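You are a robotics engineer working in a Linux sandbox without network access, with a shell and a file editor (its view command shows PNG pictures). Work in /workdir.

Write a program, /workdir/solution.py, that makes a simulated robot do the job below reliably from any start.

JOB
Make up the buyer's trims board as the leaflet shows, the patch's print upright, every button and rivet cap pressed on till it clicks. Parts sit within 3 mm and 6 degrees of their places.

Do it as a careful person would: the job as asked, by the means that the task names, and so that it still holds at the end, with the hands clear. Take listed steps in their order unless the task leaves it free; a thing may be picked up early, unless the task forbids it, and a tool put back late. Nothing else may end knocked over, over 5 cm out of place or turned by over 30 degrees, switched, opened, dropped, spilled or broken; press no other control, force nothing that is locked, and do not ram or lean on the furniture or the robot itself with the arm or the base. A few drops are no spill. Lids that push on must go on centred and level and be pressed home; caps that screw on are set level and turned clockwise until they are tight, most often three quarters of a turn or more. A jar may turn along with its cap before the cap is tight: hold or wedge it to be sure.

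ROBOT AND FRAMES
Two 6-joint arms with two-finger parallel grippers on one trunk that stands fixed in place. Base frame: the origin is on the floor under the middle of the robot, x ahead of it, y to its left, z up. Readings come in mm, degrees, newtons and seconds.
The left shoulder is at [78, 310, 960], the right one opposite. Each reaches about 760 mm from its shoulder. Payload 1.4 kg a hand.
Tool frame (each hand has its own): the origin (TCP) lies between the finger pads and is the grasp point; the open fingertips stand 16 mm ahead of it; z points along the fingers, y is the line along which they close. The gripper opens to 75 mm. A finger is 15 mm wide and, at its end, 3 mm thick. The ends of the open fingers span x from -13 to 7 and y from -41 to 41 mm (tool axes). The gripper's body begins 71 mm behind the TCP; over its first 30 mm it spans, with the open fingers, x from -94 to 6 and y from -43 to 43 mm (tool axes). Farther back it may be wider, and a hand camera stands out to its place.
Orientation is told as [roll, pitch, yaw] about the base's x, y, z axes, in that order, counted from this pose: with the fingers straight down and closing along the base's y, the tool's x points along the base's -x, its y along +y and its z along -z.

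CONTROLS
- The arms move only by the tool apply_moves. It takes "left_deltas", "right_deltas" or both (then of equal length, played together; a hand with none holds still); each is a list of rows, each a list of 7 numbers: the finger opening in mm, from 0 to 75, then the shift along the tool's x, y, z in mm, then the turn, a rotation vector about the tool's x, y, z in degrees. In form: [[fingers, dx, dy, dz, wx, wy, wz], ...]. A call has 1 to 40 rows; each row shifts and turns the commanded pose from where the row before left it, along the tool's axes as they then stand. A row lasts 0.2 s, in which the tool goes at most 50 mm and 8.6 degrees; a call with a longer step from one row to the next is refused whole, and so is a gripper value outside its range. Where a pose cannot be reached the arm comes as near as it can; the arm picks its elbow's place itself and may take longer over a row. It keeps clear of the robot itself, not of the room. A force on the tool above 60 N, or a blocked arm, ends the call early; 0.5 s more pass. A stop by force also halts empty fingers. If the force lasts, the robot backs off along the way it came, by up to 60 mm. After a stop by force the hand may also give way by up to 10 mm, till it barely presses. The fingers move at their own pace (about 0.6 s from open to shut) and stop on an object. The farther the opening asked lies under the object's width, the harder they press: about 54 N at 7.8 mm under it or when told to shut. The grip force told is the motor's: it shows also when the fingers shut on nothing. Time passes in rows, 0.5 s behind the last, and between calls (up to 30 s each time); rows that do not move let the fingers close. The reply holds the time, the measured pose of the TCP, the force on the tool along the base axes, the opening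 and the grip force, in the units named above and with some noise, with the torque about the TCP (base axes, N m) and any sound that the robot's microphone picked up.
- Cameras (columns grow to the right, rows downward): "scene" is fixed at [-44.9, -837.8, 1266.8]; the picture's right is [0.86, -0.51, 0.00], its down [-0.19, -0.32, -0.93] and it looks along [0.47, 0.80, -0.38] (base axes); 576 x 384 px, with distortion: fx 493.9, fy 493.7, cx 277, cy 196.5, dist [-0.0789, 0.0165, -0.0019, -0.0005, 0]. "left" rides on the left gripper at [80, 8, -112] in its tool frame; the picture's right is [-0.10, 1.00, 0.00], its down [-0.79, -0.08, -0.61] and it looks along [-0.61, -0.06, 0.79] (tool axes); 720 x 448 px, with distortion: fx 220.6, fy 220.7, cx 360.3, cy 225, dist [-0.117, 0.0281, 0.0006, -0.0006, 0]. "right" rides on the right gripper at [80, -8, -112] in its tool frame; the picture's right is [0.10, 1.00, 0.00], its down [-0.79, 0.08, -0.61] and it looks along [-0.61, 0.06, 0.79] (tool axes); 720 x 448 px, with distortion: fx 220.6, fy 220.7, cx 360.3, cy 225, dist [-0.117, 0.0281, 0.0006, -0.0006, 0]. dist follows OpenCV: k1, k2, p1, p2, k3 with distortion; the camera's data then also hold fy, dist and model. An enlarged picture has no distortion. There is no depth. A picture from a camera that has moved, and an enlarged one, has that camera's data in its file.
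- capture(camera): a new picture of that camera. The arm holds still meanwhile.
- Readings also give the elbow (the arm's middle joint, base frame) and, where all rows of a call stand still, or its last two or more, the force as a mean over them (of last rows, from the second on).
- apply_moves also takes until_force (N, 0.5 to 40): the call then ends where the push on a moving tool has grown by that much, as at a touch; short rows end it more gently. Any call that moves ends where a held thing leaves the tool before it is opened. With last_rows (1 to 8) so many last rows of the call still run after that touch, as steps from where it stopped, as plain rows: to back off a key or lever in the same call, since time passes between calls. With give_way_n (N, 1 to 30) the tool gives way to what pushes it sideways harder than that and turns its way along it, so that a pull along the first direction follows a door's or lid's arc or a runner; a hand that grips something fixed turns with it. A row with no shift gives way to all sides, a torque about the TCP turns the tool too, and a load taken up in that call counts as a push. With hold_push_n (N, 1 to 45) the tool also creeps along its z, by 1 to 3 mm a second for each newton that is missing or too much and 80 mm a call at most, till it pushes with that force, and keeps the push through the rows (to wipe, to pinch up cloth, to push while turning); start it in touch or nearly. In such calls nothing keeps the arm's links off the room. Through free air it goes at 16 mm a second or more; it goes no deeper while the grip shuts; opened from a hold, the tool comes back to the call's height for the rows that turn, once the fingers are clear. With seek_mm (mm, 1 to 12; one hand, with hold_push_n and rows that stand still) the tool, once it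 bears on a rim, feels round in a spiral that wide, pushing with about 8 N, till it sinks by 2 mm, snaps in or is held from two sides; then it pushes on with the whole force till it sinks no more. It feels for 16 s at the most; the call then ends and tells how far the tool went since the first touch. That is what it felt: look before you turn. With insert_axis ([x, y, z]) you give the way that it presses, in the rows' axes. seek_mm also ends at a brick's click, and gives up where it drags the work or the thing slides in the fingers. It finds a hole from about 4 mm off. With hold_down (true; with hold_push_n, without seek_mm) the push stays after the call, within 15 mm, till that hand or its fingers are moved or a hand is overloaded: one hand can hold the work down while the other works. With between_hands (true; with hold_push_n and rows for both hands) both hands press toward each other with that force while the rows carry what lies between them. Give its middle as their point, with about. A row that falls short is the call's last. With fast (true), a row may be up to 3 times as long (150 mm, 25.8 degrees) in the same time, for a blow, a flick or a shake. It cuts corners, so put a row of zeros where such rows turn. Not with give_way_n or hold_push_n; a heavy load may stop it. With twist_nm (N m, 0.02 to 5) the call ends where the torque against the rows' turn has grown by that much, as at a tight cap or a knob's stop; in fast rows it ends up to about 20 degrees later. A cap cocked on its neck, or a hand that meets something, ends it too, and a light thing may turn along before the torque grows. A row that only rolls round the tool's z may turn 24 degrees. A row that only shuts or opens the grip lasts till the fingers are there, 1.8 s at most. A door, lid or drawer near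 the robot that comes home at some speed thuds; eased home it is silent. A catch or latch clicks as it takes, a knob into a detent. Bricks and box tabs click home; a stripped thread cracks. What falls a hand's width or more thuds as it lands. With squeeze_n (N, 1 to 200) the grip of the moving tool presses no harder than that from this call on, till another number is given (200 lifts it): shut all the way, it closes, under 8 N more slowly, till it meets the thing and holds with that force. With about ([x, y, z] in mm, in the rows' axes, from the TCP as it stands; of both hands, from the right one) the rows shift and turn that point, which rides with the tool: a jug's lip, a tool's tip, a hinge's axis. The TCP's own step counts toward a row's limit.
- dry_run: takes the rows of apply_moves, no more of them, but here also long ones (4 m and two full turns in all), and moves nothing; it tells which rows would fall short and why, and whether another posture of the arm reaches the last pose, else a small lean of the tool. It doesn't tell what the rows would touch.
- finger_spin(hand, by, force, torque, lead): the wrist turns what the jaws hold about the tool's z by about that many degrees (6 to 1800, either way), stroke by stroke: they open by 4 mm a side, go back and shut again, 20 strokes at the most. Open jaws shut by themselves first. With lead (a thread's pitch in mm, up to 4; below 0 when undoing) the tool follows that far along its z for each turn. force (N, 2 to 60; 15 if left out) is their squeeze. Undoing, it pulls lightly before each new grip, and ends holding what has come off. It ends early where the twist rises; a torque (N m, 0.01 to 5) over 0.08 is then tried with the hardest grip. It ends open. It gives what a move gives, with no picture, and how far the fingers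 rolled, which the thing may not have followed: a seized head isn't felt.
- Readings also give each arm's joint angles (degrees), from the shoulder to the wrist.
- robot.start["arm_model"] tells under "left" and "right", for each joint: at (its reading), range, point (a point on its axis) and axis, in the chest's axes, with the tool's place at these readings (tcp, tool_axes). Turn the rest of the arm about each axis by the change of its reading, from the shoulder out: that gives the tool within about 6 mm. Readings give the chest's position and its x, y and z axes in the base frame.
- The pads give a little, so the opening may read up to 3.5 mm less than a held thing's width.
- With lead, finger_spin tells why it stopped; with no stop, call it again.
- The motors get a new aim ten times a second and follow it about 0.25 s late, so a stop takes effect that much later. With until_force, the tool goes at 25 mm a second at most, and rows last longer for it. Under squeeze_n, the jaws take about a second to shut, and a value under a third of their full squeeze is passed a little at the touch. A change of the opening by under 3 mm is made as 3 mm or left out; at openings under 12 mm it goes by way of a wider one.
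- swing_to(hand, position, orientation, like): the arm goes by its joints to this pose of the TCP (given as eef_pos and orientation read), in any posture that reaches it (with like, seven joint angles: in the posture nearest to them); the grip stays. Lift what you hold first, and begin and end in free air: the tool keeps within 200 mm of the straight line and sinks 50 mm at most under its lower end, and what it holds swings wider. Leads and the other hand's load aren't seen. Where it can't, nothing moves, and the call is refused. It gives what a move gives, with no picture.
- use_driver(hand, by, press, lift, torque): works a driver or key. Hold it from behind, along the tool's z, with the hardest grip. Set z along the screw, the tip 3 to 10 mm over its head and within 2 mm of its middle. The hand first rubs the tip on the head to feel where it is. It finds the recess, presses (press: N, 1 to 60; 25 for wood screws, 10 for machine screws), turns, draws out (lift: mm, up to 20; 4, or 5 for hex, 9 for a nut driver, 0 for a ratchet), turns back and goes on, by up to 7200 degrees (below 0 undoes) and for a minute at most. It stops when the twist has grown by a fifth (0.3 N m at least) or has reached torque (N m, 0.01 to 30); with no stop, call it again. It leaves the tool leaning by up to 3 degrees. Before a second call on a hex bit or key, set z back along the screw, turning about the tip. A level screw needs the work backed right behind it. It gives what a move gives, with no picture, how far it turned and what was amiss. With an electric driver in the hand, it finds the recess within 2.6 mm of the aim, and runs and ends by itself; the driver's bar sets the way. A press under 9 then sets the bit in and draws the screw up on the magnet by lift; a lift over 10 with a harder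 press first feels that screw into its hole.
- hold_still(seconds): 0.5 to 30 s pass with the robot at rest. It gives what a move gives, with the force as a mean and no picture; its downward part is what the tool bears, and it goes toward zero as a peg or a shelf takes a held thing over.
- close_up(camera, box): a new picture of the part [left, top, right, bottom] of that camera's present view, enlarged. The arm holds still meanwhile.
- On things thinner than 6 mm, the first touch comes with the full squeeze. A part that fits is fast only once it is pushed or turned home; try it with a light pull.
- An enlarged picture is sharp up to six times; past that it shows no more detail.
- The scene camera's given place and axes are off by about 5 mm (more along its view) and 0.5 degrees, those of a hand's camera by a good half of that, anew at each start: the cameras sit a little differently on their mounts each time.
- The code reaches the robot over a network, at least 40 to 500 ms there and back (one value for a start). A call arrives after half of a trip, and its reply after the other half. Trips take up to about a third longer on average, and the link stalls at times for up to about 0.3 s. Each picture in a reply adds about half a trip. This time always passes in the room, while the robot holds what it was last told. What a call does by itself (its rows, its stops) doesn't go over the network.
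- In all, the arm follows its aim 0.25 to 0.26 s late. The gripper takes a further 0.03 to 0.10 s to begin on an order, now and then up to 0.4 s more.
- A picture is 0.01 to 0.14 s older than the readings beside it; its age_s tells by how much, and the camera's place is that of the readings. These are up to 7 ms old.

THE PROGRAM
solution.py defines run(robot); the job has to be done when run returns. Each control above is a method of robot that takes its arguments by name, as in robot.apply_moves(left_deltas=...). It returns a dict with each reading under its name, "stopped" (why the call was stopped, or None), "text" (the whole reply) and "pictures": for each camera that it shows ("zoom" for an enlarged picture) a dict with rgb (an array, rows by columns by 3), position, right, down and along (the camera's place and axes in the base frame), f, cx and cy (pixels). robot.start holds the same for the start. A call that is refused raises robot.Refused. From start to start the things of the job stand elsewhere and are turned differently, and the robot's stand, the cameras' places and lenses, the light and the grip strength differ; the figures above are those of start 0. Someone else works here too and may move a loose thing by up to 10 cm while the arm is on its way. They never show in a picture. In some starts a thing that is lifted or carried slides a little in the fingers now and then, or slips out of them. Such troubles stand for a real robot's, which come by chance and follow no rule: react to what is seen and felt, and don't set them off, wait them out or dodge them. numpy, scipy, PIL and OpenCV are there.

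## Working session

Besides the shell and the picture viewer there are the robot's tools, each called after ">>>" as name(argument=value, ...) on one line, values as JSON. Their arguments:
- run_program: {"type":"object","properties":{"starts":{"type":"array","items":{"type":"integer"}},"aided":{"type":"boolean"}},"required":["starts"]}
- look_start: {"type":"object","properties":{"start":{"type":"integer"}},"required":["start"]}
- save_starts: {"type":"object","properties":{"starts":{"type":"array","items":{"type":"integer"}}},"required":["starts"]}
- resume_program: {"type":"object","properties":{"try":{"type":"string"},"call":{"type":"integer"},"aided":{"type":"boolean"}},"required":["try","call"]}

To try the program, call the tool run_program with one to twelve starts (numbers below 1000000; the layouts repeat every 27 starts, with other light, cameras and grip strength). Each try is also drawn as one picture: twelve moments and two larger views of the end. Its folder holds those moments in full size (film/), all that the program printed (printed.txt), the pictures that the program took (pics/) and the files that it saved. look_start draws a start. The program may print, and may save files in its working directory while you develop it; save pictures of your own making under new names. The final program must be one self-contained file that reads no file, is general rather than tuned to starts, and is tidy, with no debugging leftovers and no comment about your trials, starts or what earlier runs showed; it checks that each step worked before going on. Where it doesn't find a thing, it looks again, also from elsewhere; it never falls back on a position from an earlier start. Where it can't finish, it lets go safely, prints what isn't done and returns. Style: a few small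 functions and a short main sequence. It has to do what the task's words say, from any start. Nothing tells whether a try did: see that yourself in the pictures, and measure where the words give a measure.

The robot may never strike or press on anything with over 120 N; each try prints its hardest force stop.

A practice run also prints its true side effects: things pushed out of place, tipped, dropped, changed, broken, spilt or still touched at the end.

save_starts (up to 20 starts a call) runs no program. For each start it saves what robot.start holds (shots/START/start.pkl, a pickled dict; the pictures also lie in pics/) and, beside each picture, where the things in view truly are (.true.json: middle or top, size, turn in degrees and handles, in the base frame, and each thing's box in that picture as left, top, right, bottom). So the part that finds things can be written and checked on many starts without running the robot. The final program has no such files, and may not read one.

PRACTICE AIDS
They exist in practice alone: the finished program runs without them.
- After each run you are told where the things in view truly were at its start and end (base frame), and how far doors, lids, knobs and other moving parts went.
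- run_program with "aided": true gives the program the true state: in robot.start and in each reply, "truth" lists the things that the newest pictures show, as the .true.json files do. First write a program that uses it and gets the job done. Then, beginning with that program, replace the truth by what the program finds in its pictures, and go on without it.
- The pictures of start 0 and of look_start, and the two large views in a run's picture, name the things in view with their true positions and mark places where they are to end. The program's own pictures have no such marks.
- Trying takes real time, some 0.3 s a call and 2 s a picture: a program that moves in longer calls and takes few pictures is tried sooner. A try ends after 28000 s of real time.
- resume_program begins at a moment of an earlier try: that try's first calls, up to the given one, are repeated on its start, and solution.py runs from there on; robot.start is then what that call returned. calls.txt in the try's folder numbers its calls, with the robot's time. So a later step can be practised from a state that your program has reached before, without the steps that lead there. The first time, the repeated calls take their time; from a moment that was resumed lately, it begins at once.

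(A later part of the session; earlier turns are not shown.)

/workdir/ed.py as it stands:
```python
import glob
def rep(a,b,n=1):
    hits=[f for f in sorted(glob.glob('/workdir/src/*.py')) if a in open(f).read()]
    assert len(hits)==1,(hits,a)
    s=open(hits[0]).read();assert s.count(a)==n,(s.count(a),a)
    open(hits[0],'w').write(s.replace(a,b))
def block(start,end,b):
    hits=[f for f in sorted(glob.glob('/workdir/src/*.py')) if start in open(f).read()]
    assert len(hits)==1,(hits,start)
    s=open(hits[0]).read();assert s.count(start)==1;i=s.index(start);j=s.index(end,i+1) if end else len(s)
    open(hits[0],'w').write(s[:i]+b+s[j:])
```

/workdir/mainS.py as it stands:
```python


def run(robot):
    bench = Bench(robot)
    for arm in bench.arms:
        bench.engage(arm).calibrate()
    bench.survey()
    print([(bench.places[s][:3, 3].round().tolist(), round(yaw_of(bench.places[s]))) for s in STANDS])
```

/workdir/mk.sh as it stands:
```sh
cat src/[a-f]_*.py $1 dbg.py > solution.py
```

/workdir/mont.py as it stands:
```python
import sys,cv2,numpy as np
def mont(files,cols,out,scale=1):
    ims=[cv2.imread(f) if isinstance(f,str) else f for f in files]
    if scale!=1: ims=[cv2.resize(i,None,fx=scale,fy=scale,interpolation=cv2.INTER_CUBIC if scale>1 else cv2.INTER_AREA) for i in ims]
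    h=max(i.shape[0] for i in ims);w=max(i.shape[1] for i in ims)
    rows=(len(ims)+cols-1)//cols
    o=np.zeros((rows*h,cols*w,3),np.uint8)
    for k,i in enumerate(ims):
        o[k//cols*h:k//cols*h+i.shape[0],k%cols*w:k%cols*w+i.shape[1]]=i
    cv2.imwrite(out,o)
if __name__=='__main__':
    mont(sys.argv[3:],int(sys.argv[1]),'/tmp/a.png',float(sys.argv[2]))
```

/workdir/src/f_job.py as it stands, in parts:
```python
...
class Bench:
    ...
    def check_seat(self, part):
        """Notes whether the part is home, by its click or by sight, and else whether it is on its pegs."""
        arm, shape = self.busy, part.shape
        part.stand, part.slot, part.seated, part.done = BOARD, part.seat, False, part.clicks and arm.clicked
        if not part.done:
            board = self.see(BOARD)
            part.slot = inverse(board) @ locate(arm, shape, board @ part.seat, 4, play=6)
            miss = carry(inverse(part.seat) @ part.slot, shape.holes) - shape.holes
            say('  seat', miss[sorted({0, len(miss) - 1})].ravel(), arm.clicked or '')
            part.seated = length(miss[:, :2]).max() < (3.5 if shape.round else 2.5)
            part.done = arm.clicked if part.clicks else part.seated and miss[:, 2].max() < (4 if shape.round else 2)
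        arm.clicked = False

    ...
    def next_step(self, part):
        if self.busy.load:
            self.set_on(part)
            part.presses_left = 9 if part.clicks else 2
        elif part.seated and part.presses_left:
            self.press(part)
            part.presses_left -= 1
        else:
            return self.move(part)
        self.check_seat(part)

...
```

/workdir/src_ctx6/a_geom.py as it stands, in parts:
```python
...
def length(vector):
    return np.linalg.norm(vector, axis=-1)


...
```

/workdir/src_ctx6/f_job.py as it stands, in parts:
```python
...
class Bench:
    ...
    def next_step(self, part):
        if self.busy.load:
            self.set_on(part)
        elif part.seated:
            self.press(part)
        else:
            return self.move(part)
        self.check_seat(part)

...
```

```bash
cd /workdir && python3 - <<'E'
from ed import *
rep("        elif part.seated and part.presses_left:\n","        elif part.seated:\n")
rep("""            part.seated = length(miss[:, :2]).max() < (3.5 if shape.round else 2.5)
            part.done = arm.clicked if part.clicks else part.seated and miss[:, 2].max() < (4 if shape.round else 2)""",
"""            on_pegs = length(miss[:, :2]).max() < (3.5 if shape.round else 2.5)
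            part.seated = on_pegs and part.presses_left > 0
            part.done = arm.clicked if part.clicks else on_pegs and miss[:, 2].max() < (4 if shape.round else 2)""")
rep("and else whether it is on its pegs.","and else whether a press may get it there.")
E
sh mk.sh mainS.py
```

```text
(no output)
```

>>> run_program(starts=[123,150,3,131,132,133])

```text
start 123: the program ran to its end; ended at 38 s after 54 calls; force stops 0; side effects: none; picture: runs/041_start123/film.png
truly, at the start (base frame, mm): trims board middle [425.0, 101.0, 763.0], turned 164.0 degrees; button fly sample middle [628.0, 423.0, 763.0], turned -111.0 degrees; zip sample middle [605.0, 363.0, 765.0], turned -111.0 degrees; waistband patch middle [624.0, 266.0, 763.0], turned -111.0 degrees; pocket sample middle [537.0, 298.0, 763.0], turned -111.0 degrees; sample spool middle [498.0, -107.0, 771.0], turned -110.0 degrees; sample spool middle [448.0, -248.0, 771.0], turned -110.0 degrees; fly button middle [361.0, -164.0, 767.0], turned -110.0 degrees; fly button middle [394.0, -70.0, 767.0], turned -110.0 degrees; fly button middle [344.0, -211.0, 767.0], turned -110.0 degrees; fly button middle [378.0, -117.0, 767.0], turned -110.0 degrees; rivet board middle [426.0, -161.0, 754.0], turned -110.0 degrees
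truly, at the end (base frame, mm): trims board middle [425.0, 101.0, 763.0], turned 164.0 degrees; button fly sample middle [628.0, 423.0, 763.0], turned -111.0 degrees; zip sample middle [605.0, 363.0, 765.0], turned -111.0 degrees; waistband patch middle [624.0, 266.0, 763.0], turned -111.0 degrees; pocket sample middle [537.0, 298.0, 763.0], turned -111.0 degrees; sample spool middle [498.0, -107.0, 771.0], turned -110.0 degrees; sample spool middle [448.0, -248.0, 771.0], turned -110.0 degrees; fly button middle [361.0, -164.0, 767.0], turned -110.0 degrees; fly button middle [394.0, -70.0, 767.0], turned -110.0 degrees; fly button middle [344.0, -211.0, 767.0], turned -110.0 degrees; fly button middle [378.0, -117.0, 767.0], turned -110.0 degrees; rivet cap middle [446.0, -88.0, 765.0], turned -110.0 degrees; rivet cap middle [429.0, -136.0, 765.0], turned -110.0 degrees; rivet cap middle [413.0, -183.0, 765.0], turned -110.0 degrees; rivet cap middle [396.0, -230.0, 765.0], turned -110.0 degrees; rivet cap middle [481.0, -154.0, 765.0], turned -110.0 degrees
[([434.0, 103.0, 756.0], 161), ([598.0, 326.0, 740.0], -113), ([427.0, -151.0, 742.0], -107)]

start 150: the program ran to its end; ended at 47 s after 54 calls; force stops 0; side effects: none; picture: runs/041_start150/film.png
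truly, at the start (base frame, mm): trims board middle [425.0, 101.0, 763.0], turned 164.0 degrees; button fly sample middle [628.0, 423.0, 763.0], turned -111.0 degrees; zip sample middle [605.0, 363.0, 765.0], turned -111.0 degrees; waistband patch middle [624.0, 266.0, 763.0], turned -111.0 degrees; pocket sample middle [537.0, 298.0, 763.0], turned -111.0 degrees; sample spool middle [498.0, -107.0, 771.0], turned -110.0 degrees; sample spool middle [448.0, -248.0, 771.0], turned -110.0 degrees; fly button middle [361.0, -164.0, 767.0], turned -110.0 degrees; fly button middle [394.0, -70.0, 767.0], turned -110.0 degrees; fly button middle [344.0, -211.0, 767.0], turned -110.0 degrees; fly button middle [378.0, -117.0, 767.0], turned -110.0 degrees; rivet cap middle [446.0, -88.0, 765.0], turned -110.0 degrees; rivet cap middle [429.0, -136.0, 765.0], turned -110.0 degrees; rivet cap middle [413.0, -183.0, 765.0], turned -110.0 degrees; rivet cap middle [396.0, -230.0, 765.0], turned -110.0 degrees; rivet cap middle [465.0, -201.0, 765.0], turned -110.0 degrees
truly, at the end (base frame, mm): trims board middle [425.0, 101.0, 763.0], turned 164.0 degrees; button fly sample middle [628.0, 423.0, 763.0], turned -111.0 degrees; zip sample middle [605.0, 363.0, 765.0], turned -111.0 degrees; waistband patch middle [624.0, 266.0, 763.0], turned -111.0 degrees; pocket sample middle [537.0, 298.0, 763.0], turned -111.0 degrees; sample spool middle [498.0, -107.0, 771.0], turned -110.0 degrees; sample spool middle [448.0, -248.0, 771.0], turned -110.0 degrees; fly button middle [361.0, -164.0, 767.0], turned -110.0 degrees; fly button middle [394.0, -70.0, 767.0], turned -110.0 degrees; fly button middle [344.0, -211.0, 767.0], turned -110.0 degrees; fly button middle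 [378.0, -117.0, 767.0], turned -110.0 degrees; rivet cap middle [446.0, -88.0, 765.0], turned -110.0 degrees; rivet cap middle [429.0, -136.0, 765.0], turned -110.0 degrees; rivet cap middle [413.0, -183.0, 765.0], turned -110.0 degrees; rivet cap middle [396.0, -230.0, 765.0], turned -110.0 degrees; rivet cap middle [481.0, -154.0, 765.0], turned -110.0 degrees
[([433.0, 104.0, 756.0], 162), ([602.0, 327.0, 733.0], -113), ([427.0, -150.0, 742.0], -106)]

start 3: the program ran to its end; ended at 38 s after 54 calls; force stops 0; side effects: none; picture: runs/041_start3/film.png
truly, at the start (base frame, mm): trims board middle [590.0, -61.0, 750.0], turned -93.0 degrees; button fly sample middle [549.0, 328.0, 750.0], turned -85.0 degrees; zip sample middle [555.0, 263.0, 752.0], turned -85.0 degrees; waistband patch middle [613.0, 184.0, 750.0], turned -85.0 degrees; pocket sample middle [521.0, 176.0, 750.0], turned -85.0 degrees; sample spool middle [549.0, -286.0, 758.0], turned -93.0 degrees; sample spool middle [540.0, -436.0, 758.0], turned -93.0 degrees; fly button middle [433.0, -380.0, 753.0], turned -93.0 degrees; fly button middle [439.0, -280.0, 753.0], turned -93.0 degrees; fly button middle [430.0, -430.0, 753.0], turned -93.0 degrees; fly button middle [436.0, -330.0, 753.0], turned -93.0 degrees; rivet cap middle [494.0, -283.0, 752.0], turned -93.0 degrees; rivet cap middle [491.0, -333.0, 752.0], turned -93.0 degrees; rivet cap middle [488.0, -383.0, 752.0], turned -93.0 degrees; rivet cap middle [485.0, -433.0, 752.0], turned -93.0 degrees; rivet cap middle [546.0, -336.0, 752.0], turned -93.0 degrees
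truly, at the end (base frame, mm): trims board middle [590.0, -61.0, 750.0], turned -93.0 degrees; button fly sample middle [549.0, 328.0, 750.0], turned -85.0 degrees; zip sample middle [555.0, 263.0, 752.0], turned -85.0 degrees; waistband patch middle [613.0, 184.0, 750.0], turned -85.0 degrees; pocket sample middle [521.0, 176.0, 750.0], turned -85.0 degrees; sample spool middle [549.0, -286.0, 758.0], turned -93.0 degrees; sample spool middle [540.0, -436.0, 758.0], turned -93.0 degrees; fly button middle [433.0, -380.0, 753.0], turned -93.0 degrees; fly button middle [439.0, -280.0, 753.0], turned -93.0 degrees; fly button middle [430.0, -430.0, 753.0], turned -93.0 degrees; fly button middle [436.0, -330.0, 753.0], turned -93.0 degrees; rivet cap middle [494.0, -283.0, 752.0], turned -93.0 degrees; rivet cap middle [491.0, -333.0, 752.0], turned -93.0 degrees; rivet cap middle [488.0, -383.0, 752.0], turned -93.0 degrees; rivet cap middle [485.0, -433.0, 752.0], turned -93.0 degrees; rivet cap middle [546.0, -336.0, 752.0], turned -93.0 degrees
[([592.0, -62.0, 744.0], -93), ([560.0, 244.0, 727.0], -86), ([496.0, -352.0, 725.0], -93)]

start 131: the program ran to its end; ended at 44 s after 54 calls; force stops 0; side effects: none; picture: runs/041_start131/film.png
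truly, at the start (base frame, mm): trims board middle [544.0, 129.0, 754.0], turned -95.0 degrees; button fly sample middle [530.0, 506.0, 754.0], turned -92.0 degrees; zip sample middle [528.0, 441.0, 756.0], turned -92.0 degrees; waistband patch middle [577.0, 356.0, 754.0], turned -92.0 degrees; pocket sample middle [482.0, 359.0, 754.0], turned -92.0 degrees; sample spool middle [602.0, -80.0, 762.0], turned -103.0 degrees; sample spool middle [567.0, -226.0, 762.0], turned -103.0 degrees; fly button middle [472.0, -152.0, 758.0], turned -103.0 degrees; fly button middle [495.0, -55.0, 758.0], turned -103.0 degrees; fly button middle [460.0, -201.0, 758.0], turned -103.0 degrees; fly button middle [484.0, -103.0, 758.0], turned -103.0 degrees; rivet board middle [536.0, -141.0, 745.0], turned -103.0 degrees; sample rest middle [527.0, 421.0, 744.0], turned -92.0 degrees
truly, at the end (base frame, mm): trims board middle [544.0, 129.0, 754.0], turned -95.0 degrees; button fly sample middle [530.0, 506.0, 754.0], turned -92.0 degrees; zip sample middle [528.0, 441.0, 756.0], turned -92.0 degrees; waistband patch middle [577.0, 356.0, 754.0], turned -92.0 degrees; pocket sample middle [482.0, 359.0, 754.0], turned -92.0 degrees; sample spool middle [602.0, -80.0, 762.0], turned -103.0 degrees; sample spool middle [567.0, -226.0, 762.0], turned -103.0 degrees; fly button middle [472.0, -152.0, 758.0], turned -103.0 degrees; fly button middle [495.0, -55.0, 758.0], turned -103.0 degrees; fly button middle [460.0, -201.0, 758.0], turned -103.0 degrees; fly button middle [484.0, -103.0, 758.0], turned -103.0 degrees; rivet cap middle [549.0, -67.0, 757.0], turned -103.0 degrees; rivet cap middle [537.0, -116.0, 757.0], turned -103.0 degrees; rivet cap middle [526.0,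 -165.0, 757.0], turned -103.0 degrees; rivet cap middle [514.0, -213.0, 757.0], turned -103.0 degrees; rivet cap middle [591.0, -129.0, 757.0], turned -103.0 degrees
[([537.0, 137.0, 751.0], -92), ([528.0, 435.0, 734.0], -89), ([540.0, -143.0, 733.0], -104)]

start 132: the program ran to its end; ended at 46 s after 54 calls; force stops 0; side effects: none; picture: runs/041_start132/film.png
truly, at the start (base frame, mm): trims board middle [457.0, 30.0, 752.0], turned 22.0 degrees; button fly sample middle [434.0, 385.0, 752.0], turned -71.0 degrees; zip sample middle [456.0, 324.0, 754.0], turned -71.0 degrees; waistband patch middle [533.0, 262.0, 752.0], turned -71.0 degrees; pocket sample middle [444.0, 231.0, 752.0], turned -71.0 degrees; sample spool middle [588.0, -168.0, 760.0], turned -85.0 degrees; sample spool middle [601.0, -318.0, 760.0], turned -85.0 degrees; fly button middle [487.0, -277.0, 756.0], turned -85.0 degrees; fly button middle [479.0, -178.0, 756.0], turned -85.0 degrees; fly button middle [492.0, -327.0, 756.0], turned -85.0 degrees; fly button middle [483.0, -228.0, 756.0], turned -85.0 degrees; rivet cap middle [538.0, -223.0, 755.0], turned -85.0 degrees; rivet cap middle [542.0, -273.0, 755.0], turned -85.0 degrees; rivet cap middle [546.0, -323.0, 755.0], turned -85.0 degrees; rivet cap middle [593.0, -218.0, 755.0], turned -85.0 degrees; rivet cap middle [597.0, -268.0, 755.0], turned -85.0 degrees
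truly, at the end (base frame, mm): trims board middle [457.0, 30.0, 752.0], turned 22.0 degrees; button fly sample middle [434.0, 385.0, 752.0], turned -71.0 degrees; zip sample middle [456.0, 324.0, 754.0], turned -71.0 degrees; waistband patch middle [533.0, 262.0, 752.0], turned -71.0 degrees; pocket sample middle [444.0, 231.0, 752.0], turned -71.0 degrees; sample spool middle [588.0, -168.0, 760.0], turned -85.0 degrees; sample spool middle [601.0, -318.0, 760.0], turned -85.0 degrees; fly button middle [487.0, -277.0, 756.0], turned -85.0 degrees; fly button middle [479.0, -178.0, 756.0], turned -85.0 degrees; fly button middle [492.0, -327.0, 756.0], turned -85.0 degrees; fly button middle [483.0, -228.0, 756.0], turned -85.0 degrees; rivet cap middle [533.0, -173.0, 755.0], turned -85.0 degrees; rivet cap middle [538.0, -223.0, 755.0], turned -85.0 degrees; rivet cap middle [542.0, -273.0, 755.0], turned -85.0 degrees; rivet cap middle [546.0, -323.0, 755.0], turned -85.0 degrees; rivet cap middle [593.0, -218.0, 755.0], turned -85.0 degrees
[([453.0, 13.0, 750.0], 20), ([464.0, 303.0, 736.0], -72), ([547.0, -244.0, 726.0], -84)]

start 133: the program ran to its end; ended at 57 s after 58 calls; force stops 0; side effects: none; picture: runs/041_start133/film.png
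truly, at the start (base frame, mm): trims board middle [463.0, 100.0, 762.0], turned -9.0 degrees; button fly sample middle [444.0, 464.0, 762.0], turned -108.0 degrees; zip sample middle [423.0, 402.0, 764.0], turned -108.0 degrees; waistband patch middle [446.0, 306.0, 762.0], turned -108.0 degrees; pocket sample middle [358.0, 335.0, 762.0], turned -108.0 degrees; sample spool middle [462.0, -71.0, 770.0], turned -93.0 degrees; sample spool middle [455.0, -221.0, 770.0], turned -93.0 degrees; fly button middle [348.0, -166.0, 766.0], turned -93.0 degrees; fly button middle [353.0, -66.0, 766.0], turned -93.0 degrees; fly button middle [345.0, -216.0, 766.0], turned -93.0 degrees; fly button middle [350.0, -116.0, 766.0], turned -93.0 degrees; rivet cap middle [408.0, -69.0, 765.0], turned -93.0 degrees; rivet cap middle [405.0, -119.0, 765.0], turned -93.0 degrees; rivet cap middle [403.0, -169.0, 765.0], turned -93.0 degrees; rivet cap middle [400.0, -219.0, 765.0], turned -93.0 degrees; rivet cap middle [460.0, -121.0, 765.0], turned -93.0 degrees
truly, at the end (base frame, mm): trims board middle [463.0, 100.0, 762.0], turned -9.0 degrees; button fly sample middle [444.0, 464.0, 762.0], turned -108.0 degrees; zip sample middle [423.0, 402.0, 764.0], turned -108.0 degrees; waistband patch middle [446.0, 306.0, 762.0], turned -108.0 degrees; pocket sample middle [358.0, 335.0, 762.0], turned -108.0 degrees; sample spool middle [462.0, -71.0, 770.0], turned -93.0 degrees; sample spool middle [455.0, -221.0, 770.0], turned -93.0 degrees; fly button middle [348.0, -166.0, 766.0], turned -93.0 degrees; fly button middle [353.0, -66.0, 766.0], turned -93.0 degrees; fly button middle [345.0, -216.0, 766.0], turned -93.0 degrees; fly button middle [350.0, -116.0, 766.0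], turned -93.0 degrees; rivet cap middle [408.0, -69.0, 765.0], turned -93.0 degrees; rivet cap middle [405.0, -119.0, 765.0], turned -93.0 degrees; rivet cap middle [403.0, -169.0, 765.0], turned -93.0 degrees; rivet cap middle [400.0, -219.0, 765.0], turned -93.0 degrees; rivet cap middle [460.0, -121.0, 765.0], turned -93.0 degrees
[([471.0, 96.0, 755.0], -11), ([418.0, 376.0, 738.0], -111), ([411.0, -140.0, 740.0], -91)]
```

```bash
cd /workdir && grep -h orient runs/041*/log.txt; sh mk.sh
```

```text
[4/40] orient [0.61 0.15 0.3  0.24 0.95 0.81 0.3  0.41]
[9/45] orient [0.71 0.27 0.72 0.21 0.71 0.17 0.72 0.65]
[14/52] orient [0.9  0.52 0.69 0.5  0.9  0.9  0.69 0.5 ]
[4/40] orient [0.6  0.23 0.43 0.43 0.95 0.84 0.39 0.44]
[9/45] orient [0.93 0.22 0.65 0.16 0.93 0.9  0.65 0.32]
[14/52] orient [0.73 0.39 0.91 0.41 0.73 0.41 0.91 0.82]
[4/40] orient [0.94 0.85 0.34 0.7  0.6  0.29 0.31 0.44]
[9/45] orient [1.   0.91 0.48 0.18 1.   0.23 0.48 0.25]
[14/52] orient [0.66 0.33 0.89 0.4  0.66 0.35 0.89 0.91]
[4/44] orient [0.92 0.85 0.29 0.41 0.59 0.29 0.34 0.64]
[9/49] orient [0.8  0.23 0.74 0.17 0.8  0.93 0.74 0.25]
[14/56] orient [0.9  0.96 0.66 0.43 0.9  0.46 0.66 0.44]
[4/40] orient [0.61 0.25 0.3  0.31 0.96 0.85 0.31 0.49]
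[9/45] orient [0.76 0.31 0.68 0.26 0.76 0.79 0.68 0.36]
[14/52] orient [0.9  0.44 0.7  0.39 0.9  0.91 0.7  0.39]
[4/40] orient [0.59 0.24 0.39 0.73 0.95 0.85 0.3  0.52]
[9/45] orient [0.94 0.92 0.65 0.3  0.94 0.25 0.65 0.2 ]
[14/52] orient [0.66 0.4  0.9  0.42 0.66 0.42 0.9  0.89]
```

>>> run_program(starts=[162,166,168,169,170,172,175,176,177,183,186,188])

```text
start 162: the program ran to its end; ended at 1678 s after 1031 calls; force stops 0; side effects: none; picture: runs/042_start162/film.png
truly, at the start (base frame, mm): trims board middle [541.0, 96.0, 761.0], turned -95.0 degrees; button fly sample middle [490.0, 488.0, 761.0], turned -70.0 degrees; zip sample middle [512.0, 427.0, 763.0], turned -70.0 degrees; waistband patch middle [590.0, 366.0, 761.0], turned -70.0 degrees; pocket sample middle [504.0, 335.0, 761.0], turned -70.0 degrees; sample spool middle [526.0, -124.0, 769.0], turned -101.0 degrees; sample spool middle [498.0, -272.0, 769.0], turned -101.0 degrees; fly button middle [399.0, -203.0, 764.0], turned -101.0 degrees; fly button middle [418.0, -104.0, 764.0], turned -101.0 degrees; fly button middle [390.0, -252.0, 764.0], turned -101.0 degrees; fly button middle [408.0, -154.0, 764.0], turned -101.0 degrees; rivet cap middle [472.0, -114.0, 763.0], turned -101.0 degrees; rivet cap middle [463.0, -164.0, 763.0], turned -101.0 degrees; rivet cap middle [453.0, -213.0, 763.0], turned -101.0 degrees; rivet cap middle [444.0, -262.0, 763.0], turned -101.0 degrees; rivet cap middle [517.0, -174.0, 763.0], turned -101.0 degrees
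truly, at the end (base frame, mm): trims board middle [529.0, 90.0, 761.0], turned -92.0 degrees; button fly sample middle [538.0, 183.0, 756.0], turned -92.0 degrees; zip sample middle [536.0, 129.0, 758.0], turned -92.0 degrees; waistband patch middle [581.0, 34.0, 756.0], turned -92.0 degrees; pocket sample middle [496.0, 70.0, 756.0], turned -93.0 degrees; sample spool middle [519.0, -1.0, 772.0], turned -73.0 degrees; sample spool middle [471.0, 0.0, 772.0], turned -48.0 degrees; fly button middle [592.0, 182.0, 764.0], turned -56.0 degrees; fly button middle [556.0, 183.0, 764.0], turned -69.0 degrees; fly button middle [520.0, 185.0, 764.0], turned -41.0 degrees; fly button middle [484.0, 186.0, 764.0], turned -55.0 degrees; rivet cap middle [603.0, 128.0, 762.0], turned -72.0 degrees; rivet cap middle [469.0, 132.0, 762.0], turned -48.0 degrees; rivet cap middle [583.0, 62.0, 762.0], turned -59.0 degrees; rivet cap middle [581.0, 5.0, 762.0], turned -56.0 degrees; rivet cap middle [523.0, 87.0, 762.0], turned -61.0 degrees
The board is made up.

start 166: the program ran to its end; ended at 19 s after 36 calls; force stops 0; side effects: none; picture: runs/042_start166/film.png
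truly, at the start (base frame, mm): trims board middle [438.0, 222.0, 762.0], turned -87.0 degrees; button fly sample middle [367.0, 599.0, 762.0], turned -110.0 degrees; zip sample middle [345.0, 538.0, 764.0], turned -110.0 degrees; waistband patch middle [365.0, 441.0, 762.0], turned -110.0 degrees; pocket sample middle [280.0, 473.0, 762.0], turned -110.0 degrees; sample spool middle [473.0, 22.0, 770.0], turned -72.0 degrees; sample spool middle [520.0, -120.0, 770.0], turned -72.0 degrees; fly button middle [400.0, -107.0, 766.0], turned -72.0 degrees; fly button middle [369.0, -12.0, 766.0], turned -72.0 degrees; fly button middle [415.0, -154.0, 766.0], turned -72.0 degrees; fly button middle [384.0, -59.0, 766.0], turned -72.0 degrees; rivet cap middle [421.0, 5.0, 765.0], turned -72.0 degrees; rivet cap middle [436.0, -42.0, 765.0], turned -72.0 degrees; rivet cap middle [452.0, -90.0, 765.0], turned -72.0 degrees; rivet cap middle [468.0, -137.0, 765.0], turned -72.0 degrees; rivet board middle [449.0, -64.0, 753.0], turned -72.0 degrees
truly, at the end (base frame, mm): trims board middle [438.0, 222.0, 762.0], turned -87.0 degrees; button fly sample middle [367.0, 599.0, 762.0], turned -110.0 degrees; zip sample middle [345.0, 538.0, 764.0], turned -110.0 degrees; waistband patch middle [365.0, 441.0, 762.0], turned -110.0 degrees; pocket sample middle [280.0, 473.0, 762.0], turned -110.0 degrees; sample spool middle [473.0, 22.0, 770.0], turned -72.0 degrees; sample spool middle [520.0, -120.0, 770.0], turned -72.0 degrees; fly button middle [400.0, -107.0, 766.0], turned -72.0 degrees; fly button middle [369.0, -12.0, 766.0], turned -72.0 degrees; fly button middle [415.0, -154.0, 766.0], turned -72.0 degrees; fly button middle [384.0, -59.0, 766.0], turned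 -72.0 degrees; rivet cap middle [421.0, 5.0, 765.0], turned -72.0 degrees; rivet cap middle [436.0, -42.0, 765.0], turned -72.0 degrees; rivet cap middle [452.0, -90.0, 765.0], turned -72.0 degrees; rivet cap middle [468.0, -137.0, 765.0], turned -72.0 degrees; sample rest middle [338.0, 519.0, 752.0], turned -110.0 degrees
Stopped: the left fingertips were not found
Not done: pocket, patch, zip, fly, gold button, silver button, black button, red button, rivet cap, rivet cap, rivet cap, rivet cap, rivet cap, rivet cap, spool, spool

start 168: the program ran to its end; ended at 1253 s after 803 calls; force stops 0; side effects: none; picture: runs/042_start168/film.png
truly, at the start (base frame, mm): trims board middle [520.0, 43.0, 760.0], turned 147.0 degrees; button fly sample middle [581.0, 398.0, 760.0], turned -113.0 degrees; zip sample middle [555.0, 338.0, 762.0], turned -113.0 degrees; waistband patch middle [571.0, 240.0, 760.0], turned -113.0 degrees; pocket sample middle [484.0, 277.0, 760.0], turned -113.0 degrees; sample spool middle [441.0, -151.0, 768.0], turned -87.0 degrees; sample spool middle [450.0, -300.0, 768.0], turned -87.0 degrees; fly button middle [337.0, -257.0, 764.0], turned -87.0 degrees; fly button middle [331.0, -157.0, 764.0], turned -87.0 degrees; fly button middle [340.0, -307.0, 764.0], turned -87.0 degrees; fly button middle [334.0, -207.0, 764.0], turned -87.0 degrees; rivet cap middle [386.0, -154.0, 763.0], turned -87.0 degrees; rivet cap middle [389.0, -204.0, 763.0], turned -87.0 degrees; rivet cap middle [392.0, -254.0, 763.0], turned -87.0 degrees; rivet cap middle [395.0, -304.0, 763.0], turned -87.0 degrees; rivet cap middle [444.0, -201.0, 763.0], turned -87.0 degrees
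truly, at the end (base frame, mm): trims board middle [491.0, 54.0, 760.0], turned 154.0 degrees; button fly sample middle [571.0, 6.0, 755.0], turned 154.0 degrees; zip sample middle [523.0, 31.0, 757.0], turned 154.0 degrees; waistband patch middle [417.0, 28.0, 755.0], turned 154.0 degrees; pocket sample middle [483.0, 90.0, 755.0], turned 154.0 degrees; sample spool middle [411.0, 99.0, 771.0], turned -47.0 degrees; sample spool middle [432.0, 143.0, 771.0], turned -25.0 degrees; fly button middle [549.0, -42.0, 763.0], turned -60.0 degrees; fly button middle [564.0, -9.0, 763.0], turned -77.0 degrees; fly button middle [580.0, 23.0, 763.0], turned -45.0 degrees; fly button middle [596.0, 55.0, 763.0], turned -63.0 degrees; rivet cap middle [494.0, -30.0, 762.0], turned -64.0 degrees; rivet cap middle [553.0, 91.0, 762.0], turned -56.0 degrees; rivet cap middle [443.0, 16.0, 762.0], turned -49.0 degrees; rivet cap middle [391.0, 41.0, 762.0], turned -28.0 degrees; rivet cap middle [491.0, 60.0, 762.0], turned -44.0 degrees
The board is made up.

start 169: the program ran to its end; ended at 1456 s after 928 calls; force stops 0; side effects: none; picture: runs/042_start169/film.png
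truly, at the start (base frame, mm): trims board middle [531.0, 94.0, 753.0], turned -95.0 degrees; button fly sample middle [561.0, 466.0, 753.0], turned -84.0 degrees; zip sample middle [568.0, 402.0, 755.0], turned -84.0 degrees; waistband patch middle [629.0, 324.0, 753.0], turned -84.0 degrees; pocket sample middle [535.0, 314.0, 753.0], turned -84.0 degrees; sample spool middle [586.0, -131.0, 761.0], turned -115.0 degrees; sample spool middle [523.0, -267.0, 761.0], turned -115.0 degrees; fly button middle [444.0, -175.0, 756.0], turned -115.0 degrees; fly button middle [486.0, -85.0, 756.0], turned -115.0 degrees; fly button middle [423.0, -221.0, 756.0], turned -115.0 degrees; fly button middle [465.0, -130.0, 756.0], turned -115.0 degrees; rivet cap middle [536.0, -108.0, 755.0], turned -115.0 degrees; rivet cap middle [515.0, -153.0, 755.0], turned -115.0 degrees; rivet cap middle [494.0, -199.0, 755.0], turned -115.0 degrees; rivet cap middle [473.0, -244.0, 755.0], turned -115.0 degrees; rivet cap middle [565.0, -176.0, 755.0], turned -115.0 degrees
truly, at the end (base frame, mm): trims board middle [523.0, 91.0, 753.0], turned -86.0 degrees; button fly sample middle [522.0, 184.0, 748.0], turned -86.0 degrees; zip sample middle [526.0, 130.0, 750.0], turned -86.0 degrees; waistband patch middle [581.0, 39.0, 748.0], turned -86.0 degrees; pocket sample middle [495.0, 68.0, 748.0], turned -86.0 degrees; sample spool middle [523.0, -1.0, 764.0], turned -76.0 degrees; sample spool middle [475.0, -5.0, 764.0], turned -55.0 degrees; fly button middle [577.0, 189.0, 755.0], turned -67.0 degrees; fly button middle [541.0, 186.0, 755.0], turned -75.0 degrees; fly button middle [505.0, 184.0, 755.0], turned -55.0 degrees; fly button middle [469.0, 182.0, 755.0],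 turned -62.0 degrees; rivet cap middle [593.0, 136.0, 754.0], turned -74.0 degrees; rivet cap middle [460.0, 127.0, 754.0], turned -60.0 degrees; rivet cap middle [580.0, 68.0, 754.0], turned -70.0 degrees; rivet cap middle [583.0, 11.0, 754.0], turned -69.0 degrees; rivet cap middle [517.0, 88.0, 754.0], turned -67.0 degrees
The board is made up.

start 170: the program ran to its end; ended at 1589 s after 901 calls; force stops 0; side effects: none; picture: runs/042_start170/film.png
truly, at the start (base frame, mm): trims board middle [431.0, 125.0, 763.0], turned 167.0 degrees; button fly sample middle [561.0, 480.0, 763.0], turned -100.0 degrees; zip sample middle [550.0, 416.0, 765.0], turned -100.0 degrees; waistband patch middle [587.0, 325.0, 763.0], turned -100.0 degrees; pocket sample middle [494.0, 341.0, 763.0], turned -100.0 degrees; sample spool middle [560.0, -99.0, 771.0], turned -119.0 degrees; sample spool middle [488.0, -231.0, 771.0], turned -119.0 degrees; fly button middle [416.0, -134.0, 766.0], turned -119.0 degrees; fly button middle [463.0, -46.0, 766.0], turned -119.0 degrees; fly button middle [392.0, -178.0, 766.0], turned -119.0 degrees; fly button middle [439.0, -90.0, 766.0], turned -119.0 degrees; rivet cap middle [440.0, -204.0, 765.0], turned -119.0 degrees; rivet board middle [480.0, -141.0, 754.0], turned -119.0 degrees; sample rest middle [546.0, 396.0, 753.0], turned -100.0 degrees
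truly, at the end (base frame, mm): trims board middle [423.0, 133.0, 763.0], turned 166.0 degrees; button fly sample middle [513.0, 103.0, 758.0], turned 166.0 degrees; zip sample middle [460.0, 117.0, 760.0], turned 166.0 degrees; waistband patch middle [356.0, 92.0, 758.0], turned 166.0 degrees; pocket sample middle [408.0, 167.0, 758.0], turned 166.0 degrees; sample spool middle [335.0, 161.0, 774.0], turned -80.0 degrees; sample spool middle [347.0, 208.0, 774.0], turned -65.0 degrees; fly button middle [500.0, 52.0, 766.0], turned -104.0 degrees; fly button middle [509.0, 86.0, 766.0], turned -109.0 degrees; fly button middle [517.0, 121.0, 766.0], turned -96.0 degrees; fly button middle [526.0, 156.0, 766.0], turned -98.0 degrees; rivet cap middle [444.0, 52.0, 765.0], turned -89.0 degrees; rivet cap middle [477.0, 182.0, 765.0], turned -85.0 degrees; rivet cap middle [384.0, 86.0, 765.0], turned -81.0 degrees; rivet cap middle [329.0, 100.0, 765.0], turned -74.0 degrees; rivet cap middle [422.0, 139.0, 765.0], turned -74.0 degrees
The board is made up.

start 172: the program ran to its end; ended at 30 s after 54 calls; force stops 0; side effects: none; picture: runs/042_start172/film.png
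truly, at the start (base frame, mm): trims board middle [544.0, -25.0, 763.0], turned -105.0 degrees; button fly sample middle [630.0, 327.0, 763.0], turned -108.0 degrees; zip sample middle [610.0, 265.0, 765.0], turned -108.0 degrees; waistband patch middle [633.0, 169.0, 763.0], turned -108.0 degrees; pocket sample middle [543.0, 199.0, 763.0], turned -108.0 degrees; sample spool middle [543.0, -277.0, 771.0], turned -116.0 degrees; sample spool middle [478.0, -413.0, 771.0], turned -116.0 degrees; fly button middle [401.0, -320.0, 766.0], turned -116.0 degrees; fly button middle [444.0, -230.0, 766.0], turned -116.0 degrees; fly button middle [379.0, -365.0, 766.0], turned -116.0 degrees; fly button middle [422.0, -275.0, 766.0], turned -116.0 degrees; rivet cap middle [493.0, -254.0, 765.0], turned -116.0 degrees; rivet cap middle [472.0, -299.0, 765.0], turned -116.0 degrees; rivet cap middle [450.0, -344.0, 765.0], turned -116.0 degrees; rivet cap middle [429.0, -389.0, 765.0], turned -116.0 degrees; rivet cap middle [521.0, -323.0, 765.0], turned -116.0 degrees
truly, at the end (base frame, mm): trims board middle [544.0, -25.0, 763.0], turned -105.0 degrees; button fly sample middle [630.0, 327.0, 763.0], turned -108.0 degrees; zip sample middle [610.0, 265.0, 765.0], turned -108.0 degrees; waistband patch middle [633.0, 169.0, 763.0], turned -108.0 degrees; pocket sample middle [543.0, 199.0, 763.0], turned -108.0 degrees; sample spool middle [543.0, -277.0, 771.0], turned -116.0 degrees; sample spool middle [478.0, -413.0, 771.0], turned -116.0 degrees; fly button middle [401.0, -320.0, 766.0], turned -116.0 degrees; fly button middle [444.0, -230.0, 766.0], turned -116.0 degrees; fly button middle [379.0, -365.0, 766.0], turned -116.0 degrees; fly button middle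 [422.0, -275.0, 766.0], turned -116.0 degrees; rivet cap middle [493.0, -254.0, 765.0], turned -116.0 degrees; rivet cap middle [472.0, -299.0, 765.0], turned -116.0 degrees; rivet cap middle [450.0, -344.0, 765.0], turned -116.0 degrees; rivet cap middle [429.0, -389.0, 765.0], turned -116.0 degrees; rivet cap middle [521.0, -323.0, 765.0], turned -116.0 degrees
Stopped: the right fingertips were not found
Not done: pocket, patch, zip, fly, gold button, silver button, black button, red button, rivet cap, rivet cap, rivet cap, rivet cap, rivet cap, rivet cap, spool, spool

start 175: the program ran to its end; ended at 1584 s after 933 calls; force stops 0; side effects: none; picture: runs/042_start175/film.png
truly, at the start (base frame, mm): trims board middle [502.0, 105.0, 762.0], turned -87.0 degrees; button fly sample middle [542.0, 485.0, 762.0], turned -127.0 degrees; zip sample middle [503.0, 433.0, 764.0], turned -127.0 degrees; waistband patch middle [493.0, 335.0, 762.0], turned -127.0 degrees; pocket sample middle [422.0, 390.0, 762.0], turned -127.0 degrees; sample spool middle [576.0, -143.0, 770.0], turned -112.0 degrees; sample spool middle [520.0, -282.0, 770.0], turned -112.0 degrees; fly button middle [436.0, -194.0, 766.0], turned -112.0 degrees; fly button middle [474.0, -102.0, 766.0], turned -112.0 degrees; fly button middle [418.0, -241.0, 766.0], turned -112.0 degrees; fly button middle [455.0, -148.0, 766.0], turned -112.0 degrees; rivet cap middle [469.0, -261.0, 765.0], turned -112.0 degrees; sample rest middle [491.0, 417.0, 752.0], turned -127.0 degrees; seat bush middle [590.0, 601.0, 757.0], turned -98.0 degrees; seat bush middle [599.0, 661.0, 757.0], turned -98.0 degrees; beehive spring middle [650.0, 593.0, 761.0], turned -98.0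 degrees
truly, at the end (base frame, mm): trims board middle [484.0, 98.0, 762.0], turned -90.0 degrees; button fly sample middle [489.0, 192.0, 757.0], turned -90.0 degrees; zip sample middle [489.0, 137.0, 759.0], turned -90.0 degrees; waistband patch middle [539.0, 43.0, 757.0], turned -90.0 degrees; pocket sample middle [454.0, 76.0, 757.0], turned -91.0 degrees; sample spool middle [478.0, 7.0, 773.0], turned -86.0 degrees; sample spool middle [430.0, 6.0, 773.0], turned -66.0 degrees; fly button middle [544.0, 192.0, 765.0], turned -76.0 degrees; fly button middle [508.0, 192.0, 765.0], turned -84.0 degrees; fly button middle [472.0, 192.0, 765.0], turned -64.0 degrees; fly button middle [436.0, 192.0, 765.0], turned -71.0 degrees; rivet cap middle [557.0, 138.0, 764.0], turned -86.0 degrees; rivet cap middle [423.0, 138.0, 764.0], turned -67.0 degrees; rivet cap middle [539.0, 72.0, 764.0], turned -76.0 degrees; rivet cap middle [538.0, 15.0, 764.0], turned -73.0 degrees; rivet cap middle [478.0, 95.0, 764.0], turned -72.0 degrees
The board is made up.

start 176: the program ran to its end; ended at 2079 s after 1104 calls; force stops 0; side effects: none; picture: runs/042_start176/film.png
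truly, at the start (base frame, mm): trims board middle [543.0, -37.0, 767.0], turned 89.0 degrees; button fly sample middle [646.0, 337.0, 767.0], turned -103.0 degrees; zip sample middle [631.0, 274.0, 769.0], turned -103.0 degrees; waistband patch middle [663.0, 180.0, 767.0], turned -103.0 degrees; pocket sample middle [570.0, 202.0, 767.0], turned -103.0 degrees; sample spool middle [541.0, -233.0, 775.0], turned -75.0 degrees; sample spool middle [580.0, -377.0, 775.0], turned -75.0 degrees; fly button middle [461.0, -358.0, 770.0], turned -75.0 degrees; fly button middle [435.0, -261.0, 770.0], turned -75.0 degrees; fly button middle [474.0, -406.0, 770.0], turned -75.0 degrees; fly button middle [448.0, -310.0, 770.0], turned -75.0 degrees; rivet board middle [512.0, -318.0, 758.0], turned -75.0 degrees
truly, at the end (base frame, mm): trims board middle [541.0, -28.0, 767.0], turned 86.0 degrees; button fly sample middle [528.0, -120.0, 762.0], turned 86.0 degrees; zip sample middle [531.0, -68.0, 764.0], turned 86.0 degrees; waistband patch middle [490.0, 31.0, 762.0], turned 86.0 degrees; pocket sample middle [573.0, -7.0, 762.0], turned 86.0 degrees; sample spool middle [553.0, 64.0, 778.0], turned -43.0 degrees; sample spool middle [601.0, 61.0, 778.0], turned -28.0 degrees; fly button middle [475.0, -117.0, 770.0], turned -39.0 degrees; fly button middle [511.0, -120.0, 770.0], turned -61.0 degrees; fly button middle [546.0, -122.0, 770.0], turned -38.0 degrees; fly button middle [582.0, -125.0, 770.0], turned -57.0 degrees; rivet cap middle [465.0, -63.0, 769.0], turned -49.0 degrees; rivet cap middle [599.0, -72.0, 769.0], turned -52.0 degrees; rivet cap middle [488.0, 2.0, 769.0], turned -28.0 degrees; rivet cap middle [492.0, 59.0, 769.0], turned -16.0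 degrees; rivet cap middle [547.0, -25.0, 769.0], turned -43.0 degrees
The board is made up.

start 177: the program ran to its end; ended at 1346 s after 872 calls; force stops 0; side effects: none; picture: runs/042_start177/film.png
truly, at the start (base frame, mm): trims board middle [425.0, 101.0, 763.0], turned 164.0 degrees; button fly sample middle [628.0, 423.0, 763.0], turned -111.0 degrees; zip sample middle [605.0, 363.0, 765.0], turned -111.0 degrees; waistband patch middle [624.0, 266.0, 763.0], turned -111.0 degrees; pocket sample middle [537.0, 298.0, 763.0], turned -111.0 degrees; sample spool middle [498.0, -107.0, 771.0], turned -110.0 degrees; sample spool middle [448.0, -248.0, 771.0], turned -110.0 degrees; fly button middle [361.0, -164.0, 767.0], turned -110.0 degrees; fly button middle [394.0, -70.0, 767.0], turned -110.0 degrees; fly button middle [344.0, -211.0, 767.0], turned -110.0 degrees; fly button middle [378.0, -117.0, 767.0], turned -110.0 degrees; rivet cap middle [446.0, -88.0, 765.0], turned -110.0 degrees; rivet cap middle [429.0, -136.0, 765.0], turned -110.0 degrees; rivet cap middle [413.0, -183.0, 765.0], turned -110.0 degrees; rivet cap middle [396.0, -230.0, 765.0], turned -110.0 degrees; rivet cap middle [481.0, -154.0, 765.0], turned -110.0 degrees
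truly, at the end (base frame, mm): trims board middle [418.0, 101.0, 763.0], turned 151.0 degrees; button fly sample middle [497.0, 50.0, 758.0], turned 151.0 degrees; zip sample middle [449.0, 76.0, 760.0], turned 151.0 degrees; waistband patch middle [343.0, 79.0, 758.0], turned 151.0 degrees; pocket sample middle [412.0, 136.0, 758.0], turned 152.0 degrees; sample spool middle [341.0, 150.0, 774.0], turned -85.0 degrees; sample spool middle [363.0, 193.0, 774.0], turned -68.0 degrees; fly button middle [472.0, 3.0, 766.0], turned -109.0 degrees; fly button middle [489.0, 34.0, 766.0], turned -107.0 degrees; fly button middle [506.0, 66.0, 766.0], turned -99.0 degrees; fly button middle [524.0, 97.0, 766.0], turned -94.0 degrees; rivet cap middle [418.0, 17.0, 765.0], turned -108.0 degrees; rivet cap middle [482.0, 135.0, 765.0], turned -95.0 degrees; rivet cap middle [368.0, 65.0, 765.0], turned -91.0 degrees; rivet cap middle [318.0, 93.0, 765.0], turned -74.0 degrees; rivet cap middle [418.0, 107.0, 765.0], turned -78.0 degrees
The board is made up.

start 183: the program ran to its end; ended at 1695 s after 880 calls; force stops 0; side effects: none; picture: runs/042_start183/film.png
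truly, at the start (base frame, mm): trims board middle [403.0, 108.0, 762.0], turned 162.0 degrees; button fly sample middle [363.0, 501.0, 762.0], turned -87.0 degrees; zip sample middle [366.0, 436.0, 764.0], turned -87.0 degrees; waistband patch middle [422.0, 355.0, 762.0], turned -87.0 degrees; pocket sample middle [327.0, 351.0, 762.0], turned -87.0 degrees; sample spool middle [595.0, -67.0, 770.0], turned -87.0 degrees; sample spool middle [604.0, -217.0, 770.0], turned -87.0 degrees; fly button middle [491.0, -174.0, 765.0], turned -87.0 degrees; fly button middle [485.0, -74.0, 765.0], turned -87.0 degrees; fly button middle [494.0, -224.0, 765.0], turned -87.0 degrees; fly button middle [488.0, -124.0, 765.0], turned -87.0 degrees; rivet board middle [549.0, -145.0, 753.0], turned -87.0 degrees; sample rest middle [367.0, 416.0, 752.0], turned -87.0 degrees; leaflet middle [698.0, 207.0, 876.0], turned -84.0 degrees
truly, at the end (base frame, mm): trims board middle [382.0, 120.0, 762.0], turned 162.0 degrees; button fly sample middle [471.0, 86.0, 757.0], turned 162.0 degrees; zip sample middle [418.0, 103.0, 759.0], turned 162.0 degrees; waistband patch middle [313.0, 86.0, 757.0], turned 162.0 degrees; pocket sample middle [370.0, 153.0, 757.0], turned 162.0 degrees; sample spool middle [296.0, 155.0, 773.0], turned -50.0 degrees; sample spool middle [311.0, 200.0, 773.0], turned -34.0 degrees; fly button middle [453.0, 34.0, 765.0], turned -66.0 degrees; fly button middle [464.0, 68.0, 765.0], turned -76.0 degrees; fly button middle [476.0, 103.0, 765.0], turned -51.0 degrees; fly button middle [487.0, 137.0, 765.0], turned -61.0 degrees; sample rest middle [367.0, 416.0, 752.0], turned -87.0 degrees; seat bush middle [423.0, 620.0, 757.0], turned -85.0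 degrees; seat bush middle [417.0, 680.0, 757.0], turned -85.0 degrees; beehive spring middle [482.0, 625.0, 761.0], turned -85.0 degrees; beehive spring middle [477.0, 685.0, 761.0], turned -85.0 degrees
The board is made up.

start 186: the program ran to its end; ended at 1759 s after 1006 calls; force stops 0; side effects: none; picture: runs/042_start186/film.png
truly, at the start (base frame, mm): trims board middle [457.0, 30.0, 752.0], turned 22.0 degrees; button fly sample middle [434.0, 385.0, 752.0], turned -71.0 degrees; zip sample middle [456.0, 324.0, 754.0], turned -71.0 degrees; waistband patch middle [533.0, 262.0, 752.0], turned -71.0 degrees; pocket sample middle [444.0, 231.0, 752.0], turned -71.0 degrees; sample spool middle [588.0, -168.0, 760.0], turned -85.0 degrees; sample spool middle [601.0, -318.0, 760.0], turned -85.0 degrees; fly button middle [487.0, -277.0, 756.0], turned -85.0 degrees; fly button middle [479.0, -178.0, 756.0], turned -85.0 degrees; fly button middle [492.0, -327.0, 756.0], turned -85.0 degrees; fly button middle [483.0, -228.0, 756.0], turned -85.0 degrees; rivet board middle [545.0, -247.0, 743.0], turned -85.0 degrees; sample rest middle [462.0, 305.0, 742.0], turned -71.0 degrees
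truly, at the end (base frame, mm): trims board middle [461.0, 36.0, 752.0], turned 27.0 degrees; button fly sample middle [374.0, 0.0, 747.0], turned 27.0 degrees; zip sample middle [422.0, 23.0, 749.0], turned 27.0 degrees; waistband patch middle [484.0, 109.0, 747.0], turned 26.0 degrees; pocket sample middle [492.0, 20.0, 747.0], turned 25.0 degrees; sample spool middle [546.0, 72.0, 763.0], turned -58.0 degrees; sample spool middle [567.0, 29.0, 763.0], turned -47.0 degrees; fly button middle [350.0, 48.0, 755.0], turned -32.0 degrees; fly button middle [366.0, 15.0, 755.0], turned -49.0 degrees; fly button middle [382.0, -17.0, 755.0], turned -33.0 degrees; fly button middle [398.0, -49.0, 755.0], turned -53.0 degrees; rivet cap middle [392.0, 84.0, 754.0], turned -41.0 degrees; rivet cap middle [452.0, -36.0, 754.0], turned -57.0 degrees; rivet cap middle [460.0, 97.0, 754.0], turned -38.0 degrees; rivet cap middle [511.0, 123.0, 754.0], turned -32.0 degrees; rivet cap middle [466.0, 32.0, 754.0], turned -57.0 degrees
The board is made up.

start 188: the program ran to its end; ended at 1389 s after 752 calls; force stops 0; side effects: none; picture: runs/042_start188/film.png
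truly, at the start (base frame, mm): trims board middle [420.0, 133.0, 749.0], turned -9.0 degrees; button fly sample middle [398.0, 528.0, 749.0], turned -89.0 degrees; zip sample middle [400.0, 463.0, 751.0], turned -89.0 degrees; waistband patch middle [454.0, 380.0, 749.0], turned -89.0 degrees; pocket sample middle [361.0, 378.0, 749.0], turned -89.0 degrees; sample spool middle [519.0, -63.0, 757.0], turned -83.0 degrees; sample spool middle [536.0, -212.0, 757.0], turned -83.0 degrees; fly button middle [421.0, -175.0, 752.0], turned -83.0 degrees; fly button middle [409.0, -75.0, 752.0], turned -83.0 degrees; fly button middle [426.0, -224.0, 752.0], turned -83.0 degrees; fly button middle [415.0, -125.0, 752.0], turned -83.0 degrees; rivet board middle [477.0, -143.0, 740.0], turned -83.0 degrees; sample rest middle [400.0, 443.0, 738.0], turned -89.0 degrees; leaflet middle [699.0, 273.0, 863.0], turned -75.0 degrees
truly, at the end (base frame, mm): trims board middle [421.0, 137.0, 749.0], turned -14.0 degrees; button fly sample middle [331.0, 165.0, 744.0], turned -14.0 degrees; zip sample middle [383.0, 151.0, 746.0], turned -14.0 degrees; waistband patch middle [488.0, 177.0, 744.0], turned -15.0 degrees; pocket sample middle [436.0, 106.0, 744.0], turned -14.0 degrees; sample spool middle [509.0, 109.0, 760.0], turned -71.0 degrees; sample spool middle [497.0, 62.0, 760.0], turned -56.0 degrees; fly button middle [344.0, 218.0, 752.0], turned -40.0 degrees; fly button middle [335.0, 183.0, 752.0], turned -57.0 degrees; fly button middle [327.0, 148.0, 752.0], turned -34.0 degrees; fly button middle [318.0, 113.0, 752.0], turned -52.0 degrees; rivet cap middle [400.0, 217.0, 751.0], turned -57.0 degrees; rivet cap middle [367.0, 87.0, 751.0], turned -55.0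 degrees; rivet cap middle [460.0, 184.0, 751.0], turned -51.0 degrees; rivet cap middle [515.0, 170.0, 751.0], turned -49.0 degrees; rivet cap middle [422.0, 130.0, 751.0], turned -54.0 degrees
The board is made up.
```

```bash
cd /workdir; cat runs/042_start166/log.txt runs/042_start172/log.txt; ls runs/042_start166/pics/*zoom.png | wc -l; python3 mont.py 6 0.42 $(ls runs/042_start166/pics/*zoom.png) $(ls runs/042_start172/pics/*zoom.png | tail -18)
```

```text
[0/4] calib [-36.3    6.49  47.38] [227.48]
[0/8] calib [-36.3    6.49  47.38] [227.48]
[0/12] calib [-36.3    6.49  47.38] [227.48]
[0/16] calib [-36.29   6.49  47.38] [227.47]
[0/20] calib [-36.29   6.49  47.38] [227.53]
[0/24] calib [-36.29   6.49  47.38] [227.53]
[0/28] calib [-36.3    6.49  47.38] [227.5]
[0/32] calib [-36.3    6.49  47.38] [227.5]
[0/36] calib [-36.3    6.49  47.38] [227.42]
[0/36]   (trouble) the left fingertips were not found
[0/36] TIME 20 {'swing_to': 6, 'n_swing_to': 9, 'apply_moves': 4, 'n_apply_moves': 9, 'close_up': 10, 'n_close_up': 18}
[0/4] calib [3.39 0.53 1.68] [0.07]
[0/8] calib [3.34 0.53 1.77] [0.07]
[0/12] calib [3.34 0.52 1.71] [0.05]
[0/16] calib [3.35 0.52 1.7 ] [0.05]
[0/22] calib [-36.3   -7.3   46.29] [222.52]
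[0/26] calib [-36.23  -7.31  46.46] [228.26]
[0/30] calib [-32.21  -4.8   38.9 ] [260.31]
[0/34] calib [-32.25  -4.82  38.96] [260.13]
[0/38] calib [-32.24  -4.83  38.95] [260.17]
[0/42] calib [-32.24  -4.83  38.95] [260.17]
[0/46] calib [-32.24  -4.83  38.95] [260.17]
[0/50] calib [4.43 4.37 0.68] [0.17]
[0/54] calib [4.43 4.37 0.68] [0.17]
[0/54]   (trouble) the right fingertips were not found
[0/54] TIME 36 {'swing_to': 10, 'n_swing_to': 14, 'apply_moves': 7, 'n_apply_moves': 14, 'close_up': 18, 'n_close_up': 26}
18
```

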